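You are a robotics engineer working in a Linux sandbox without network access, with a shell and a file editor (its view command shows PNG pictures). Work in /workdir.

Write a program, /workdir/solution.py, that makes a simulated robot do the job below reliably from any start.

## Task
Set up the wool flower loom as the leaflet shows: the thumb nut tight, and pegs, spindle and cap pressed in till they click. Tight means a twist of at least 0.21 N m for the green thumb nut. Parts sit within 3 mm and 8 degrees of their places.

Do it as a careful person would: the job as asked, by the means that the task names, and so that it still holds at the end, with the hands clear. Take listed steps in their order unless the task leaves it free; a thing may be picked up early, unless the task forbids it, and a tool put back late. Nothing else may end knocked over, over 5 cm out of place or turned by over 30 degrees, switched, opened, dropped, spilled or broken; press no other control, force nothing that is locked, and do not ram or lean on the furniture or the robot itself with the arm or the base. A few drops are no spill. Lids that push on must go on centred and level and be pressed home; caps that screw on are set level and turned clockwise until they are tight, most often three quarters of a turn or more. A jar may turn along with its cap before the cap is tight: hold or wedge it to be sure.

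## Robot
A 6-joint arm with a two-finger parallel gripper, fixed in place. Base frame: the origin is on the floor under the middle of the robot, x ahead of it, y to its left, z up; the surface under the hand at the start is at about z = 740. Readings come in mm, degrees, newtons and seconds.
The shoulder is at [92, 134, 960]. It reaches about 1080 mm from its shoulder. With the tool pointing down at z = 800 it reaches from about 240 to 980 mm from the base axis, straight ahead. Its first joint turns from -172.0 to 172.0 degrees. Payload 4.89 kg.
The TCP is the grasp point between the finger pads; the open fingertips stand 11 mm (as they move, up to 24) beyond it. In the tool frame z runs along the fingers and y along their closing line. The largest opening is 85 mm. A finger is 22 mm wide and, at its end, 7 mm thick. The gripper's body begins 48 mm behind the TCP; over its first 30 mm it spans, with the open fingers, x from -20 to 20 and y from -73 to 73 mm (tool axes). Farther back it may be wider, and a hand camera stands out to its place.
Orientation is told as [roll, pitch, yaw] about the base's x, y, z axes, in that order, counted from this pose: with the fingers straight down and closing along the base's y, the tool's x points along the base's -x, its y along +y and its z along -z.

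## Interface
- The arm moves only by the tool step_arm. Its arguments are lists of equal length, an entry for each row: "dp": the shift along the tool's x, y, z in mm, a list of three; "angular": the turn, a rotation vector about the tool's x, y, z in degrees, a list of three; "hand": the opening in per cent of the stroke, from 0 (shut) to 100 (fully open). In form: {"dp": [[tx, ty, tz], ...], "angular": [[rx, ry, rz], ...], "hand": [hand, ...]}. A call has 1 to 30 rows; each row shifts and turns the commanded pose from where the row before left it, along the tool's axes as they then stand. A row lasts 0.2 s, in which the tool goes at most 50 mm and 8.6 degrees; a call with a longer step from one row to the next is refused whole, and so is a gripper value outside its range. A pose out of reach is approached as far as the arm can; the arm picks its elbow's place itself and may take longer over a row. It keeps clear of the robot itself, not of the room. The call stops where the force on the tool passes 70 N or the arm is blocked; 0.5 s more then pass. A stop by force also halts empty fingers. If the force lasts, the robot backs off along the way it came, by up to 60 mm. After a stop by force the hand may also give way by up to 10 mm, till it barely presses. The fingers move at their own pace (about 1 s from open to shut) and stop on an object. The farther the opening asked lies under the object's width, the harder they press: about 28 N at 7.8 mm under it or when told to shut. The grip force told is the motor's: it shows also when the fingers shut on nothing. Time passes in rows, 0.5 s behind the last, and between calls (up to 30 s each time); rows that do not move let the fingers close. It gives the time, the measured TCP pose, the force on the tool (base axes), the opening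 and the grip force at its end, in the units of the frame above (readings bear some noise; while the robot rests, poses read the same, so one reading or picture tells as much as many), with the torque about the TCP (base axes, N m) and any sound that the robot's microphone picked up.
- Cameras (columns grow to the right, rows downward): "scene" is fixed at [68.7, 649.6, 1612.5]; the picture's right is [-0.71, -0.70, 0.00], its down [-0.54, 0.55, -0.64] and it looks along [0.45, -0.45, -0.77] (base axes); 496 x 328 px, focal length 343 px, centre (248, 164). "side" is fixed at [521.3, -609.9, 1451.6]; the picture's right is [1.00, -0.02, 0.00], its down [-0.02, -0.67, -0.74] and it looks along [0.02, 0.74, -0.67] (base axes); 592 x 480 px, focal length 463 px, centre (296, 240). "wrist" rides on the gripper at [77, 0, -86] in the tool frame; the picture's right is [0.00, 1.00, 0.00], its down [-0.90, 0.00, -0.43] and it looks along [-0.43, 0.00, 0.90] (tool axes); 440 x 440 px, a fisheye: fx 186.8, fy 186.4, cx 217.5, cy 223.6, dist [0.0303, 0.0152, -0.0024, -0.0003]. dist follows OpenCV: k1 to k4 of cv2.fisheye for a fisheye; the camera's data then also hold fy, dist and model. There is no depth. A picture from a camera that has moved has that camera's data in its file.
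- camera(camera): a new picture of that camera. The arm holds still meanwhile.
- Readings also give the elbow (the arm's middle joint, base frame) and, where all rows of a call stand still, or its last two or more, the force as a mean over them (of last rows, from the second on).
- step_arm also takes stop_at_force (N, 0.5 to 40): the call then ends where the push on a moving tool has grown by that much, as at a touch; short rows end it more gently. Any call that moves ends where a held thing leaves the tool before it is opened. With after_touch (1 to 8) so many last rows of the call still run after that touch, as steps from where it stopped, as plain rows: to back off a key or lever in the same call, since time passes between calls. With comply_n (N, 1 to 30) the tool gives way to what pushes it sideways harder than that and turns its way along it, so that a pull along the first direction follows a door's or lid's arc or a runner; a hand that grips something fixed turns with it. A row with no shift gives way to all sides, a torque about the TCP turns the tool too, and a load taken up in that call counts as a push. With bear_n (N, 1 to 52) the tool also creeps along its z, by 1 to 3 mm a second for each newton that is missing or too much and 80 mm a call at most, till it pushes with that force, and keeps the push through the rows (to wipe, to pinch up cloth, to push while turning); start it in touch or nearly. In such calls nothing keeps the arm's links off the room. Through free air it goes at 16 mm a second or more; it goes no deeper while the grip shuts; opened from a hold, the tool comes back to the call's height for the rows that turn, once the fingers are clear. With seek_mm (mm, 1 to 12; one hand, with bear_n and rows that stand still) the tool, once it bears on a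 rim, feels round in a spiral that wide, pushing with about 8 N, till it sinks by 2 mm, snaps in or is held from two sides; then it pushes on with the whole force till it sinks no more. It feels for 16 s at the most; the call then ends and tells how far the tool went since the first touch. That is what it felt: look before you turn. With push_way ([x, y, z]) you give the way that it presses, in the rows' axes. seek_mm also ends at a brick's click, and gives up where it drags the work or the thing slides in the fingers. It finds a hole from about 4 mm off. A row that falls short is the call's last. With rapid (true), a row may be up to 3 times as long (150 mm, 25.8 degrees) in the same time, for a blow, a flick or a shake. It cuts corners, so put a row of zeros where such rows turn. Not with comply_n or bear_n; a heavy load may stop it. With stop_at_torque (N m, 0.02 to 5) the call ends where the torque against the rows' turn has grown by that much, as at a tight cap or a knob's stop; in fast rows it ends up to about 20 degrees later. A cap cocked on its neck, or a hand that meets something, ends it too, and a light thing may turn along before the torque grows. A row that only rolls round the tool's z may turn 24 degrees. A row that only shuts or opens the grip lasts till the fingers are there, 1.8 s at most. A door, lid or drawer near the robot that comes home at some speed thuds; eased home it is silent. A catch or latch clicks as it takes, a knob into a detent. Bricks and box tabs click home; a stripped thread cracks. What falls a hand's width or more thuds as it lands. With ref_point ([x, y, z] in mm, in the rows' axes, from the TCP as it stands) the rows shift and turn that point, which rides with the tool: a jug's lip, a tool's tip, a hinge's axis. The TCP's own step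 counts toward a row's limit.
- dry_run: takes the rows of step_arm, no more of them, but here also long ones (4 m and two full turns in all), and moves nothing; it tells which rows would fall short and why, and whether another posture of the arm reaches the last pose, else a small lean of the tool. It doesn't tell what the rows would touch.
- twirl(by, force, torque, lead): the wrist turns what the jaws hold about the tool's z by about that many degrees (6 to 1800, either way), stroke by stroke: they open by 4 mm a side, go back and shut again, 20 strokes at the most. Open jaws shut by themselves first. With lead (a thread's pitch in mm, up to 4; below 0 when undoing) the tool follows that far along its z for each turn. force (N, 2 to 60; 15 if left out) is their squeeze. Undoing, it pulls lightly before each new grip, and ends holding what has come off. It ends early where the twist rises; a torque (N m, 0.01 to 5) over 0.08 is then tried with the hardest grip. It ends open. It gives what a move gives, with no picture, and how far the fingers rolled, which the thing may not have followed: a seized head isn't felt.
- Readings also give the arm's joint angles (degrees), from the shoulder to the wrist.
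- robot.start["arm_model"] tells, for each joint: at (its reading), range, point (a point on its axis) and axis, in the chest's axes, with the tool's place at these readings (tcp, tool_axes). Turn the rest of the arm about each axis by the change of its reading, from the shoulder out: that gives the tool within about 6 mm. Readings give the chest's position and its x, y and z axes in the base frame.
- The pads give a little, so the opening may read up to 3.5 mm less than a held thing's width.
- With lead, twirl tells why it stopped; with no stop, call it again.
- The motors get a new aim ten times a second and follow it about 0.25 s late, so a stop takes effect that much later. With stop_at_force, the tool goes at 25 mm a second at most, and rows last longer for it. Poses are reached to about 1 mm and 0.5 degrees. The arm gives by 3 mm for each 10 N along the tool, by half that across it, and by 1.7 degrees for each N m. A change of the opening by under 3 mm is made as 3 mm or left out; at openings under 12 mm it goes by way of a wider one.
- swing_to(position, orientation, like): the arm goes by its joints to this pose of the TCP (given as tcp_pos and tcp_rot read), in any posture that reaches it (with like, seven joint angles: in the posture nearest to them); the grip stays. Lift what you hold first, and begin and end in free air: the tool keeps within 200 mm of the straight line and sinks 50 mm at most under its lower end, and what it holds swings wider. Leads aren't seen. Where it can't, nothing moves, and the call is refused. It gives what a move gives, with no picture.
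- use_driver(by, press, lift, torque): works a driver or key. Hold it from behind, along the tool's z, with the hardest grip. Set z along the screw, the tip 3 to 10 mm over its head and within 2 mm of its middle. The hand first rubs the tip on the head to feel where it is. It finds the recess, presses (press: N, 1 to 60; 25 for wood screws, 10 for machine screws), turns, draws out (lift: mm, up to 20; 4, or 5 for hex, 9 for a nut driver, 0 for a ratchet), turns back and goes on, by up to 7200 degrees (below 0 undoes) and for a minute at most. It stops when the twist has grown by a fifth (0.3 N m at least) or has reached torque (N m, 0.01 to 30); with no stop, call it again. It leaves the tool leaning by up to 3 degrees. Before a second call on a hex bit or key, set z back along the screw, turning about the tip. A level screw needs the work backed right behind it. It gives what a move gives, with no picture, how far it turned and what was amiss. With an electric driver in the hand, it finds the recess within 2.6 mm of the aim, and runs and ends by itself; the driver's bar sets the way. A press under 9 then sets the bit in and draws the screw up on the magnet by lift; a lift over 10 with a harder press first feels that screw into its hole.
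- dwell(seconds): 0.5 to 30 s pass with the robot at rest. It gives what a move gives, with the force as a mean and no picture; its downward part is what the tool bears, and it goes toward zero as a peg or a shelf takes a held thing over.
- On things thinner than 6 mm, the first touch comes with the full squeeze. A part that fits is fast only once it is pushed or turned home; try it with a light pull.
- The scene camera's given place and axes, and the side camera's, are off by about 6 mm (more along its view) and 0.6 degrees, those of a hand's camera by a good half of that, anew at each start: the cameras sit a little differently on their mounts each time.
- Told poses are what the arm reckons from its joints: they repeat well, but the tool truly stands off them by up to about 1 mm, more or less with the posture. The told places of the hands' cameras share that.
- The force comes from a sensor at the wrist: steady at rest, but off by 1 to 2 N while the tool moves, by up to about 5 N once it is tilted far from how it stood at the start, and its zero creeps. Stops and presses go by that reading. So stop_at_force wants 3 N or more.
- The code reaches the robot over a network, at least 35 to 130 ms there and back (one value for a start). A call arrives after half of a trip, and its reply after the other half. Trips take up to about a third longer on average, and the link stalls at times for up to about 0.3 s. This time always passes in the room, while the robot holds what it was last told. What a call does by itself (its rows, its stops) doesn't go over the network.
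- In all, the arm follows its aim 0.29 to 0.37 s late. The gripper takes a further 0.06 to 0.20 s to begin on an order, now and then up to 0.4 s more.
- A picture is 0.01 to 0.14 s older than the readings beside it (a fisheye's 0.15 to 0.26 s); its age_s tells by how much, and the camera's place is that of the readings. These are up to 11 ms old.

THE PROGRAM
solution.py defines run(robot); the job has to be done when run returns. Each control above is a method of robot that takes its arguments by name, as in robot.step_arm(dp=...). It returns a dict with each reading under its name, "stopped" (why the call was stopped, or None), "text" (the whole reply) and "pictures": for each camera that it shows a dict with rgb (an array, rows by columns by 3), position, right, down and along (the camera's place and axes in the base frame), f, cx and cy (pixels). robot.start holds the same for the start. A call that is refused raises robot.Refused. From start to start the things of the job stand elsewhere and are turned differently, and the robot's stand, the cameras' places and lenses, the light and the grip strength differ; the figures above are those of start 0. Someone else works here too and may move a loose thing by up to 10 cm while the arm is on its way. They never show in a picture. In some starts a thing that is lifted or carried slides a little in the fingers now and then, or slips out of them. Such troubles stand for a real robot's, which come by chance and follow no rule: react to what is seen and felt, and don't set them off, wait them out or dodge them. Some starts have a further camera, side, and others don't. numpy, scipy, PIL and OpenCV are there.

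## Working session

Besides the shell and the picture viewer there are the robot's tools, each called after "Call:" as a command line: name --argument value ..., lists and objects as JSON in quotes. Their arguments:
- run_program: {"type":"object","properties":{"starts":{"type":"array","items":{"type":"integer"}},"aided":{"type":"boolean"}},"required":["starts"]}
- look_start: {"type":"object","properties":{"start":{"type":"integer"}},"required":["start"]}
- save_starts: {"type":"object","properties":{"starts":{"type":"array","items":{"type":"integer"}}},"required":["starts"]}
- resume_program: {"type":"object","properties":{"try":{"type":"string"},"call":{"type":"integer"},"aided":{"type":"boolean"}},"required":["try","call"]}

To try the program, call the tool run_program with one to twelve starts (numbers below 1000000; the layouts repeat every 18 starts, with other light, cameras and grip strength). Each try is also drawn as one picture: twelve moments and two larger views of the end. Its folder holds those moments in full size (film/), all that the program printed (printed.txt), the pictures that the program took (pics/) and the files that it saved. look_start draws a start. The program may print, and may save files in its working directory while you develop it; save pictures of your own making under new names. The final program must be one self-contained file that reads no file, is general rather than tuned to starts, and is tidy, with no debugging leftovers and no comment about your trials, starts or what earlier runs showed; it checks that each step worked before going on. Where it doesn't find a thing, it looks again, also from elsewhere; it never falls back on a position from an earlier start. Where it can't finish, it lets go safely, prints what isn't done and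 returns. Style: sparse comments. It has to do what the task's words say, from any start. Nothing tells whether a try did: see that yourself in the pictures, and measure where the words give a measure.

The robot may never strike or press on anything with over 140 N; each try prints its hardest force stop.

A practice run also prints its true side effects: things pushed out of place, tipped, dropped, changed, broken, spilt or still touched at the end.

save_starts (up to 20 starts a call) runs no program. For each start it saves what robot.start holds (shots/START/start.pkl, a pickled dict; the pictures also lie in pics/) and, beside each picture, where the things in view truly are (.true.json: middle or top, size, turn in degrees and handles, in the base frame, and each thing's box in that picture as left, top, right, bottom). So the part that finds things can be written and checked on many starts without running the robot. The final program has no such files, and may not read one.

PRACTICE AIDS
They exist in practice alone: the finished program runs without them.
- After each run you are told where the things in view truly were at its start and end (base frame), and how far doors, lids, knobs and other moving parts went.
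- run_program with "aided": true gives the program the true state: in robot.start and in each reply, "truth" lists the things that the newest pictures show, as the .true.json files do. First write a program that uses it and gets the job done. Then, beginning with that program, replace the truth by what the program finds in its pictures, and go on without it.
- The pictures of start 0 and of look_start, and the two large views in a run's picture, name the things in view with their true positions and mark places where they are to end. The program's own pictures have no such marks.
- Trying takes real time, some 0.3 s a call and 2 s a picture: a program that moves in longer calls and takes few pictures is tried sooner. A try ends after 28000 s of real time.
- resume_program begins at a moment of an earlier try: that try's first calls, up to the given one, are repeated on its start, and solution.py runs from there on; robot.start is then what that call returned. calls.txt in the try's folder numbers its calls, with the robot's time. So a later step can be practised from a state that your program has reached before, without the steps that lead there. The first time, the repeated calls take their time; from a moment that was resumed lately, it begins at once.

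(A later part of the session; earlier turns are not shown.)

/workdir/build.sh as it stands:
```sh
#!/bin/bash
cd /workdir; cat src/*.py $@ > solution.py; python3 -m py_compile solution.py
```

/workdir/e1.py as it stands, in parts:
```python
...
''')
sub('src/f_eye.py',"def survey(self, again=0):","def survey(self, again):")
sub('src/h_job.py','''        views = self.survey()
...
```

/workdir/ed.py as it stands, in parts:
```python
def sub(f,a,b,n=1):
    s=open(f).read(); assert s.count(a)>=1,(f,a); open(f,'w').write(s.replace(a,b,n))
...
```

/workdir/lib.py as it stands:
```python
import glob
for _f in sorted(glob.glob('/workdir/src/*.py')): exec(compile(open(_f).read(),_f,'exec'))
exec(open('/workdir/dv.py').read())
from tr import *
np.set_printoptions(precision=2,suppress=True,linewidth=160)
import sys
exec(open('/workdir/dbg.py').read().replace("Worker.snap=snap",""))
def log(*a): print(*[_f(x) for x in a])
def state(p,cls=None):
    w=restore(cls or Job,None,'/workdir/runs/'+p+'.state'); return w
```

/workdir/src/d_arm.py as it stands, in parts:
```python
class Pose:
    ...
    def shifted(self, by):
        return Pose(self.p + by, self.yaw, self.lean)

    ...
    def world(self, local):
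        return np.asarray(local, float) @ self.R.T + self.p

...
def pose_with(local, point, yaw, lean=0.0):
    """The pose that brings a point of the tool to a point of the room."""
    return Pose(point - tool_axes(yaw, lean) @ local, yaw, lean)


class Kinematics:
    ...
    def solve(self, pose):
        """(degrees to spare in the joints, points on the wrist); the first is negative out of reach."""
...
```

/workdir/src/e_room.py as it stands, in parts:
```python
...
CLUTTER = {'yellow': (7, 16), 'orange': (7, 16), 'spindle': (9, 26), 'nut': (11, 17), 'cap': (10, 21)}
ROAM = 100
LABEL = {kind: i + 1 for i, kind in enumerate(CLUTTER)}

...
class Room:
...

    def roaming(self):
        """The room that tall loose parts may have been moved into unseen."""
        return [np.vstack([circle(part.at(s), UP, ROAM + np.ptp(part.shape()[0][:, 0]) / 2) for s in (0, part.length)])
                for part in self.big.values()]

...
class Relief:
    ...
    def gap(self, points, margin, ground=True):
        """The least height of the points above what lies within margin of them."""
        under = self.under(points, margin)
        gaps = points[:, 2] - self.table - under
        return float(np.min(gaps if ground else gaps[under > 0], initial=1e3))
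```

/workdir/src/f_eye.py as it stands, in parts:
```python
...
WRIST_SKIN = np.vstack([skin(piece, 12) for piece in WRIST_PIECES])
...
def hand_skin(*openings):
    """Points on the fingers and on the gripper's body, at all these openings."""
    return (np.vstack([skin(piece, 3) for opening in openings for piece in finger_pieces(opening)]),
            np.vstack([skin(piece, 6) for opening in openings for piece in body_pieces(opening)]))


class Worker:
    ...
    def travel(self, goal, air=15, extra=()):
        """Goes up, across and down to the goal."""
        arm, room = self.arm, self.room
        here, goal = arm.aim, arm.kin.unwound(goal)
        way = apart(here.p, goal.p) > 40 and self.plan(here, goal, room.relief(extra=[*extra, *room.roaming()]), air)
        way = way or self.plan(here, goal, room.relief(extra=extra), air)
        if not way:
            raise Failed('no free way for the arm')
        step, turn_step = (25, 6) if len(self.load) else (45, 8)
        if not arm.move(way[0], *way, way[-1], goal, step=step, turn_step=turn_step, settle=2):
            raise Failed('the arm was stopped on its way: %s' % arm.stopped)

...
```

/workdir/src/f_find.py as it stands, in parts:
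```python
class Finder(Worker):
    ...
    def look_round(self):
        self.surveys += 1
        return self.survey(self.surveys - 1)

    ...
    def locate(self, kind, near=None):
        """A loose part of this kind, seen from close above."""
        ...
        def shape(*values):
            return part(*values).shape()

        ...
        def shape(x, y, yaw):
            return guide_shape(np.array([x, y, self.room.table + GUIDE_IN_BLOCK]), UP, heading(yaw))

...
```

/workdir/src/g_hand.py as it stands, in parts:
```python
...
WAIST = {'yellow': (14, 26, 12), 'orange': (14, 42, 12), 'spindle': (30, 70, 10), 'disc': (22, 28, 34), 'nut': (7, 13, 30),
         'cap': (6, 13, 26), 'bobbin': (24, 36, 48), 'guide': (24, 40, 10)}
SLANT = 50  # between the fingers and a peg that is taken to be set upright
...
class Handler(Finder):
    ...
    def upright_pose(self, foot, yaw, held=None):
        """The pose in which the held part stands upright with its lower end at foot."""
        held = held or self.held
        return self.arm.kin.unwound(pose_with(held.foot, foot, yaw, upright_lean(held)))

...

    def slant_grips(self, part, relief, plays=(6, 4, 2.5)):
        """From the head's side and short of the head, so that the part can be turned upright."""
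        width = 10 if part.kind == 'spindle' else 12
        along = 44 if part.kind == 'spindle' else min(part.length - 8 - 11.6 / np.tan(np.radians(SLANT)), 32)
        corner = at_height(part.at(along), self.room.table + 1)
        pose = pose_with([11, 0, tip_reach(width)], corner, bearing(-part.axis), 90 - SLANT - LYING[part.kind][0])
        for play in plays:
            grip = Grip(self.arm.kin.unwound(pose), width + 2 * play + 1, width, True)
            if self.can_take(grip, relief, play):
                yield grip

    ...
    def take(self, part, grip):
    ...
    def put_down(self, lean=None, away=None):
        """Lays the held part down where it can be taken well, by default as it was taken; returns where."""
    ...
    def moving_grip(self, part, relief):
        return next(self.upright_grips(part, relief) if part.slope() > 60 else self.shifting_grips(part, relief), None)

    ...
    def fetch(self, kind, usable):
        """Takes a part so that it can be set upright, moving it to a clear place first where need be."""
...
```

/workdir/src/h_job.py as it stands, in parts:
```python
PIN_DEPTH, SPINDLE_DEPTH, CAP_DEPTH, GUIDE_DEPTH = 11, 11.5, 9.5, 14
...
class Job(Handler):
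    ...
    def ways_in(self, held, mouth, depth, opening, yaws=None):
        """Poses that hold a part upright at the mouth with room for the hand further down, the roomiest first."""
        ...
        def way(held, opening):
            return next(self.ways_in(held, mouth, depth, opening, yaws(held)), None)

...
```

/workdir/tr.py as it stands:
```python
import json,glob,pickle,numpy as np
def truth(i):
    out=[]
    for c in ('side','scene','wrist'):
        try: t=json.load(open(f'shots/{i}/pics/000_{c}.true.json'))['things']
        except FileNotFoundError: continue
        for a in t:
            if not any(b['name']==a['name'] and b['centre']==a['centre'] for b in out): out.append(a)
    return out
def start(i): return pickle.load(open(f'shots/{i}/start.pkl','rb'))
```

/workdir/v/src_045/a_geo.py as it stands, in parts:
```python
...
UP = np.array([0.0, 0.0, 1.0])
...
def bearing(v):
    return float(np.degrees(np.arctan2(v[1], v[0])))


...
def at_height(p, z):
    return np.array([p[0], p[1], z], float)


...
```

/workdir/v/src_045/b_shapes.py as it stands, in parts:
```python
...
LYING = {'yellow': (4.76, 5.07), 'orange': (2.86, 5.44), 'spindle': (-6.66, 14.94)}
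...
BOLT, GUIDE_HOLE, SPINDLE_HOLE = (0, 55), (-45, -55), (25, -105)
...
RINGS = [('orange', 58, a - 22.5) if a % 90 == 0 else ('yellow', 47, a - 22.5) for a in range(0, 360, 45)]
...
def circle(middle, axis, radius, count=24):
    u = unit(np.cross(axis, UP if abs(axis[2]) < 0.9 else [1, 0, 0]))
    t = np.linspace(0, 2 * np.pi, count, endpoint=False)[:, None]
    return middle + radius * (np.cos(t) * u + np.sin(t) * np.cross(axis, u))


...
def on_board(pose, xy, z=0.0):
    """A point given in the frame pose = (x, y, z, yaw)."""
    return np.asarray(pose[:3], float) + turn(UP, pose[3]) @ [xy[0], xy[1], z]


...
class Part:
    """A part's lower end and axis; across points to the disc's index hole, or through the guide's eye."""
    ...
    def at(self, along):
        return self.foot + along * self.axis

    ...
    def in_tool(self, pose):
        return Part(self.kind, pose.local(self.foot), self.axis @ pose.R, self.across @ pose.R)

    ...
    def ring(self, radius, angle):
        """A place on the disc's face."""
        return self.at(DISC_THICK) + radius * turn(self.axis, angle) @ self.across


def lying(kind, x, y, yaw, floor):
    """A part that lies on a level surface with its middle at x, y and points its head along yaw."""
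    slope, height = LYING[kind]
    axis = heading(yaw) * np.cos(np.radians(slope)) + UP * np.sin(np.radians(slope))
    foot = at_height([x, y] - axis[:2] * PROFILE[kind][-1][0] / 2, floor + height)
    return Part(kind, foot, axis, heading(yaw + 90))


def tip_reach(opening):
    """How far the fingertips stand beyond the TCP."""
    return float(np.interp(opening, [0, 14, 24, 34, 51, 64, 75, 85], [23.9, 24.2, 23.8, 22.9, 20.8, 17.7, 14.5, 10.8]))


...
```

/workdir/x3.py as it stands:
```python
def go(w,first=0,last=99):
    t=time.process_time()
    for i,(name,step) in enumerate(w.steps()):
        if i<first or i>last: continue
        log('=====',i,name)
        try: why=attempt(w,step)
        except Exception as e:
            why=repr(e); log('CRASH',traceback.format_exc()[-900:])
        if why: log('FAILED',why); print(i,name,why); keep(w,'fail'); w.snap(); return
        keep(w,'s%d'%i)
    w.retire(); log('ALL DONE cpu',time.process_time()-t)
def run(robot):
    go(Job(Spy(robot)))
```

```bash
cd /workdir && sed -n 205,275p src/g_hand.py && sed -n 28,62p src/h_job.py
```

```text
            self.travel(pose.shifted(18 * UP), air=10)
            arm.probe(-28 * UP, 4)
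            self.let_go(min(85, self.grip.opening + 8))
            room.add(part)
            self.nut_top = part.axis if kind == 'nut' else self.nut_top
            return at_height(place, room.table)
        raise Failed('no clear place on the table')

    def moving_grip(self, part, relief):
        return next(self.upright_grips(part, relief) if part.slope() > 60 else self.shifting_grips(part, relief), None)

    def choose_grip(self, part, usable):
        """(grip, whether the part can be fitted from it, the lean to set it down at otherwise)."""
        relief = self.room.relief([part])
        if tumbled(part):
            grip, lean = next(self.righting_grips(part, relief), (None, None))
            return grip or self.moving_grip(part, relief), False, lean
        if part.kind not in LYING:
            grips = self.upright_grips(part, relief)
        else:
            grips = self.slant_grips(part, relief) if part.foot[2] < self.room.table + 16 else []
        grip = next((grip for grip in grips if usable(part, grip)), None)
        return grip or self.moving_grip(part, relief), grip is not None, None

    def fetch(self, kind, usable):
        """Takes a part so that it can be set upright, moving it to a clear place first where need be."""
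        near, self.left, self.failed, pushes = self.left, None, (), 0
        for _ in range(14):
            part = self.locate(kind, near)
            near = part.at(part.length / 2)
            grip, fitting, lean = self.choose_grip(part, usable)
            log('fetch', part, fitting, lean, grip and (grip.pose.yaw - bearing(part.axis), grip.pose.lean, grip.opening, grip.width))
            try:
                if grip:
                    self.take(part, grip)
                    if abs(self.arm.opening - grip.width) > 3 and fitting:
                        self.fallen |= {kind}
                    elif fitting:
                        return
                    near = self.put_down(lean)
                elif not self.move_neighbour(part):
                    pushes += 1
                    near = self.sweep(part, pushes // 3)
            except Missed:
                log('MISSED', sys.exc_info()[1])
                if grip and self.doubted is None:
                    self.failed += (grip.pose,)
                self.withdraw()
        raise Failed('the %s could not be taken' % kind)

    def move_neighbour(self, part):
        """Sets aside a loose part that keeps the fingers from this one; False if there is none."""
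        room, middle = self.room, at_height(part.at(part.length / 2), self.room.table)
        others = [self.find_round(self.view, kind, middle, 65, part.shape()) for kind in CLUTTER]
        for other in filter(None, others + [room.big.get('bobbin')] * (part.kind != 'bobbin')):
            if self.moving_grip(part, room.relief([part, other])):
                other = self.locate('bobbin') if other.kind == 'bobbin' else other
                grip = self.moving_grip(other, room.relief([other], part.shape()))
                log('neighbour room', other, grip is not None)
                if grip:
                    self.take(other, grip)
                    self.put_down(away=middle)
                    return True
        return False

    def sweeps(self, part):
        """(cost, first pose, last pose) for pushing a part into the open with the shut fingers."""
        room, points = self.room, part.surface()
        middle, floor = points.mean(0), points[:, 2].min()
        everything, others = room.relief(), room.relief([part])
        solid = room.relief([part], clutter=False)
        log('bolt', top, seen)
        if seen is not None:
            room.base[3] += wrap(bearing(seen - spot_of_holes(room.base)) - bearing(top - spot_of_holes(room.base)))
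            room.base[:2] += (seen - on_board(room.base, BOLT))[:2]
        for view in views:
            view.place(self.mount)
        room.read_survey(views)

    def ways_in(self, held, mouth, depth, opening, yaws=None):
        """Poses that hold a part upright at the mouth with room for the hand further down, the roomiest first."""
        relief, out = self.room.relief(), bearing(mouth)
        yaws = out + np.array(sorted(range(-180, 180, 10), key=abs)) if yaws is None else yaws
        for margin in (12, 7, 4, 2):
            poses = [self.upright_pose(mouth, yaw, held) for yaw in yaws]
            spare = [min(self.arm.kin.solve(pose.shifted(z * UP))[0] for z in (-depth, 50)) for pose in poses]
            for i in np.argsort(-np.minimum(spare, 12), kind='stable'):
                if spare[i] > 0 and self.fits(poses[i].shifted(-depth * UP), opening, relief, margin):
                    yield poses[i]

    def bring(self, kind, mouth, depth, yaws=lambda held: None):
        """Fetches a part and holds it just above the mouth."""
        def way(held, opening):
            return next(self.ways_in(held, mouth, depth, opening, yaws(held)), None)

        self.fetch(kind, lambda part, grip: way(part.in_tool(grip.pose), grip.width + 10) is not None)
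        pose = way(self.held, self.grip.width + 10)
        if pose is None:
            raise Failed('no way in for the %s' % kind)
        self.travel(pose.shifted(14 * UP), air=12)
        if kind == 'disc':
            seen = fit_rings(self.snap(), self.holding(), [3, 3, 3, 2, 2, 3])
            log('in hand', self.holding(), seen)
            if seen is None:
                raise Failed('the disc has slid in the fingers')
            self.hold(seen)
```

```bash
cd /workdir && cat > e2.py <<'EOF'
from ed import *
sub('src/e_room.py','''    def roaming(self):
        """The room that tall loose parts may have been moved into unseen."""
        return [np.vstack([circle(part.at(s), UP, ROAM + np.ptp(part.shape()[0][:, 0]) / 2) for s in (0, part.length)])
''','''    def berths(self, width):
        """The tall loose parts with that much room round them."""
        return [np.vstack([circle(part.at(s), UP, width + np.ptp(part.shape()[0][:, 0]) / 2) for s in (0, part.length)])
''')
sub('src/e_room.py','ROAM = 100\n','ROAM = 100  # how far a loose part may have been moved unseen\n')
sub('src/f_eye.py','*room.roaming()','*room.berths(ROAM)')
sub('src/g_hand.py','''    def slant_grips(self, part, relief, plays=(6, 4, 2.5)):
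        """From the head's side and short of the head, so that the part can be turned upright."""
        width = 10 if part.kind == 'spindle' else 12
        along = 44 if part.kind == 'spindle' else min(part.length - 8 - 11.6 / np.tan(np.radians(SLANT)), 32)
        corner = at_height(part.at(along), self.room.table + 1)
        pose = pose_with([11, 0, tip_reach(width)], corner, bearing(-part.axis), 90 - SLANT - LYING[part.kind][0])
        for play in plays:
''','''    def slant_pose(self, part):
        """From the head's side and short of the head, so that the part can be turned upright."""
        along = 44 if part.kind == 'spindle' else min(part.length - 8 - 11.6 / np.tan(np.radians(SLANT)), 32)
        corner, tip = at_height(part.at(along), self.room.table + 1), tip_reach(WAIST[part.kind][2])
        return pose_with([11, 0, tip], corner, bearing(-part.axis), 90 - SLANT - LYING[part.kind][0])

    def slant_grips(self, part, relief, plays=(6, 4, 2.5)):
        pose, width = self.slant_pose(part), WAIST[part.kind][2]
        for play in plays:
''')
sub('src/g_hand.py','''            if self.moving_grip(part, room.relief([part, other])):
                other = self.locate('bobbin') if other.kind == 'bobbin' else other
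                grip = self.moving_grip(other, room.relief([other], part.shape()))
                log('neighbour room', other, grip is not None)
                if grip:
                    self.take(other, grip)
                    self.put_down(away=middle)
                    return True
        return False
''','''            if self.moving_grip(part, room.relief([part, other])) and self.set_aside(other, middle, part.shape()):
                return True
        return False

    def set_aside(self, part, away, neighbour=()):
        """Moves a loose part away from a place; False if the fingers have no room at it."""
        part = self.locate('bobbin') if part.kind == 'bobbin' else part
        grip = self.moving_grip(part, self.room.relief([part], neighbour))
        log('neighbour room', part, grip is not None)
        if grip:
            self.take(part, grip)
            self.put_down(away=away)
        return grip is not None
''')
sub('src/h_job.py','''    def ways_in(self, held, mouth, depth, opening, yaws=None):
        """Poses that hold a part upright at the mouth with room for the hand further down, the roomiest first."""
        relief, out = self.room.relief(), bearing(mouth)
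''','''    def ways_in(self, held, mouth, depth, opening, yaws=None, berth=6):
        """Poses that hold a part upright at the mouth with room for the hand further down, the roomiest first."""
        relief, out = self.room.relief(extra=self.room.berths(berth)), bearing(mouth)
''')
sub('src/h_job.py','''    def bring(self, kind, mouth, depth, yaws=lambda held: None):
''','''    def make_room(self, kind, mouth, depth):
        """Sets the bobbin aside if it stands in the way of a hand that slants over the mouth."""
        room, sample = self.room, lying(kind, 0, 0, 0, self.room.table)
        if 'bobbin' in self.fallen and 'bobbin' not in room.big:
            self.look_round()
        held = sample.in_tool(self.slant_pose(sample))
        if 'bobbin' in room.big and not any(self.ways_in(held, mouth, depth, 22, berth=12)):
            self.set_aside(room.big['bobbin'], mouth)

    def bring(self, kind, mouth, depth, yaws=lambda held: None):
''')
sub('src/h_job.py','''        self.fetch(kind, lambda part, grip: way(''','''        if kind in LYING:
            self.make_room(kind, mouth, depth)
        self.fetch(kind, lambda part, grip: way(''')
EOF
python3 e2.py; grep -n "roaming" src/*.py; cat > t11.py <<'EOF'
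from lib import *
import os
for d in sorted(glob.glob('runs/045*'))+sorted(glob.glob('runs/041*'))[:12]+['runs/047_start152']:
    run=d[5:]; n=int(run.split('start')[1])
    out=[]
    for i in range(3,12):
        if not os.path.exists(d+'/s%d.state'%(i-1)): break
        w=state(run+'/s%d'%(i-1)); room=w.room
        rings=sorted(RINGS,key=lambda r:r[0]=='orange')
        if i<11: kind,r,a=rings[i-3]; mouth=room.fitted[0].ring(r,a); depth=4 if kind=='yellow' else PIN_DEPTH
        else: kind='spindle'; mouth=on_board(room.base,SPINDLE_HOLE); depth=SPINDLE_DEPTH
        sample=lying(kind,0,0,0,room.table); held=sample.in_tool(w.slant_pose(sample))
        ws=[round(p.yaw) for p in w.ways_in(held,mouth,depth,22,berth=12)]
        best=max([ws.count(y) for y in ws],default=0)
        out.append('%d/m%s'%(len(set(ws)),['-',2,4,7,12][best]))
    print(n%18,n,*out,flush=True)
EOF
python3 t11.py | sort -n
```

```text
0 126
0 144 21/m12 16/m12 17/m12 11/m12 14/m7 6/m4 14/m7 8/m7 30/m12
1 127 12/m12 6/m7 14/m12 13/m12 13/m7 3/m4 7/m7 11/m7 24/m12
1 145 11/m12 7/m7 13/m12 13/m12 13/m7 3/m4 7/m7 11/m7 24/m12
2 128 12/m12 6/m7 14/m12 14/m12 13/m7 3/m4 6/m7 10/m7 20/m12
2 146 12/m12 6/m7 14/m12 14/m12 13/m7 3/m4 7/m7 11/m7 20/m12
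3 129 17/m12 10/m12 17/m12 13/m12 13/m7 5/m4 10/m7 11/m7 29/m12
4 130 12/m12 6/m7 14/m12 14/m12 13/m7 3/m4 6/m7 10/m7 22/m12
5 131 14/m12 10/m12 16/m12 14/m12 13/m7 3/m4 9/m7 11/m7 23/m12
6 132 17/m12 10/m12 16/m12 14/m12 13/m7 5/m7 9/m7 11/m7 29/m12
7 133 13/m12 7/m7 14/m12 13/m12 12/m7 3/m4 7/m7 11/m7 29/m12
8 134 17/m12 3/m7 10/m12 13/m12 14/m7 4/m4 0/m- 11/m7 24/m12
8 152 18/m12 6/m7 9/m12 13/m12 14/m7 4/m4 0/m-
9 135 14/m12 9/m12 17/m12 13/m12 12/m7 1/m4 10/m7 11/m7 21/m12
10 136 11/m12 7/m7 14/m12 13/m12 12/m7 1/m4 7/m7 11/m7 20/m12
11 137 12/m12 8/m7 14/m12 13/m12 13/m7 3/m4 7/m7 11/m7 28/m12
12 138 15/m12 10/m12 16/m12 14/m12 13/m7 4/m4 9/m7 11/m7 29/m12
13 139 23/m12 14/m7 15/m12 11/m12 13/m7 11/m7 14/m7 7/m7 28/m12
14 140 13/m12 7/m12 16/m12 13/m12 13/m7 3/m4 8/m7 11/m7 24/m12
15 123 14/m12 11/m12 16/m12 14/m12 13/m7 5/m4 14/m7 10/m7 22/m12
15 141 14/m12 11/m12 16/m12 14/m12 13/m7 4/m4 13/m7 10/m7 21/m12
16 124 11/m12 7/m7 14/m12 13/m12 12/m7 2/m4 7/m7 11/m7 23/m12
16 142 11/m12 8/m7 14/m12 13/m12 12/m7 2/m4 7/m7 11/m7 23/m12
17 125 10/m12 6/m7 14/m12 14/m12 12/m7 1/m2 6/m7 11/m7 19/m12
17 143 10/m12 6/m7 14/m12 14/m12 12/m7 1/m2 6/m7 10/m7 19/m12
```

```bash
cd /workdir && cat > t11.py <<'EOF'
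from lib import *
import os
for d in sorted(glob.glob('runs/045*'))+sorted(glob.glob('runs/041*'))[4:12]+['runs/047_start152']:
    run=d[5:]; n=int(run.split('start')[1])
    if n%18 not in (1,8,9,10,16,17,0,13): continue
    out=[]
    w=state(run+'/s2'); room=w.room
    rings=sorted(RINGS,key=lambda r:(r[0]=='orange',-np.hypot(*room.fitted[0].ring(*r[1:])[:2])))
    for kind,r,a in rings:
        mouth=room.fitted[0].ring(r,a); depth=4 if kind=='yellow' else PIN_DEPTH
        sample=lying(kind,0,0,0,room.table); held=sample.in_tool(w.slant_pose(sample))
        ws=[round(p.yaw) for p in w.ways_in(held,mouth,depth,22,berth=12)]
        best=max([ws.count(y) for y in ws],default=0)
        out.append('%d/m%s'%(len(set(ws)),['-',2,4,7,12][best]))
        room.fitted.append(Part(kind,mouth-PIN_DEPTH*UP))
    print(n%18,n,*out,[a+22.5 for _,_,a in rings],flush=True)
EOF
python3 t11.py | sort -n
```

```text
0 144 18/m12 18/m12 17/m12 11/m12 6/m4 14/m7 14/m7 8/m7 [135.0, 45.0, 225.0, 315.0, 90.0, 180.0, 0.0, 270.0]
1 127 9/m7 12/m12 14/m12 13/m12 3/m4 7/m7 13/m7 11/m7 [135.0, 45.0, 225.0, 315.0, 90.0, 180.0, 0.0, 270.0]
1 145 10/m7 11/m12 13/m12 13/m12 3/m4 7/m7 13/m7 11/m7 [135.0, 45.0, 225.0, 315.0, 90.0, 180.0, 0.0, 270.0]
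8 134 6/m7 14/m12 10/m12 13/m12 4/m4 0/m- 14/m7 11/m7 [135.0, 45.0, 225.0, 315.0, 90.0, 180.0, 0.0, 270.0]
8 152 8/m7 15/m12 9/m12 13/m12 4/m4 0/m- 14/m7 11/m7 [135.0, 45.0, 225.0, 315.0, 90.0, 180.0, 0.0, 270.0]
9 135 11/m12 12/m12 17/m12 13/m12 1/m4 10/m7 12/m7 11/m7 [135.0, 45.0, 225.0, 315.0, 90.0, 180.0, 0.0, 270.0]
10 136 10/m7 11/m12 14/m12 13/m12 1/m4 7/m7 12/m7 11/m7 [135.0, 45.0, 225.0, 315.0, 90.0, 180.0, 0.0, 270.0]
13 139 17/m7 20/m12 15/m12 11/m12 11/m7 14/m7 13/m7 7/m7 [135.0, 45.0, 225.0, 315.0, 90.0, 180.0, 0.0, 270.0]
16 142 10/m7 11/m12 14/m12 13/m12 2/m4 7/m7 12/m7 11/m7 [135.0, 45.0, 225.0, 315.0, 90.0, 180.0, 0.0, 270.0]
17 143 8/m7 10/m12 14/m12 14/m12 1/m2 6/m7 12/m7 10/m7 [135.0, 45.0, 225.0, 315.0, 90.0, 180.0, 0.0, 270.0]
```

```bash
cd /workdir && cat > t11.py <<'EOF'
from lib import *
for run in ['045_start143','045_start135','045_start136']:
    w=state(run+'/s7'); room=w.room
    kind,r,a=[x for x in RINGS if x[0]=='orange'][1]
    mouth=room.fitted[0].ring(r,a); depth=PIN_DEPTH
    sample=lying(kind,0,0,0,room.table); held=sample.in_tool(w.slant_pose(sample))
    rel=room.relief(extra=room.berths(6)); print(run,mouth,room.leaflet)
    for yaw in range(-180,180,5):
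        pose=w.upright_pose(mouth,yaw,held); sp=min(w.arm.kin.solve(pose.shifted(z*UP))[0] for z in (-depth,50))
        p=pose.shifted(-depth*UP); f,b=hand_skin(22.0); _,wr=w.arm.kin.solve(p)
        row=[sp,rel.gap(p.world(f),2,False),rel.gap(p.world(b),4),rel.gap(p.world(WRIST_SKIN),8),rel.gap(wr,50)]
        ok=[row[0]>0,row[1]>1,row[2]>3,row[3]>6,row[4]>60]
        if sum(ok)>=4 and (row[0]>-8 and row[1]>-5 and row[2]>-5 and row[3]>-10 and row[4]>20): print(yaw,np.round(row),all(ok))
EOF
python3 t11.py
```

```text
045_start143 [763.32 355.27 776.1 ] [867.5 262.5 740.1  -2. ]
-70 [ 21.  -4.   9.  52. 159.] False
-65 [ 23.   4.  12.  59. 129.] True
-60 [25.  4. 16. 30. 99.] True
-55 [27.  4. 20. -0. 69.] False
045_start135 [662.06 354.19 775.9 ] [802.5 330.  739.9 -12. ]
-65 [23.  4. 12. 59. 99.] True
-60 [25.  4. 16. 37. 69.] True
-55 [27.  4. 20.  7. 69.] True
60 [ -7.   4.  16.  72. 171.] False
65 [  3.   4.  12.  72. 199.] True
045_start136 [812.17 305.95 776.2 ] [962.5 157.5 740.2 -12. ]
-65 [ 24.   4.  12.  59. 188.] True
-60 [ 18.   4.  16.  74. 159.] True
-55 [  8.   4.  20.  74. 129.] True
```

```bash
cd /workdir && sed -i 's/sorted(range(-180, 180, 10), key=abs)) if yaws is None/sorted(range(-180, 180, 5), key=abs)) if yaws is None/' src/h_job.py && grep -n "range(-180, 180, 5)" src/h_job.py && ./build.sh dbg.py x3.py
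```

```text
39:        yaws = out + np.array(sorted(range(-180, 180, 5), key=abs)) if yaws is None else yaws
```

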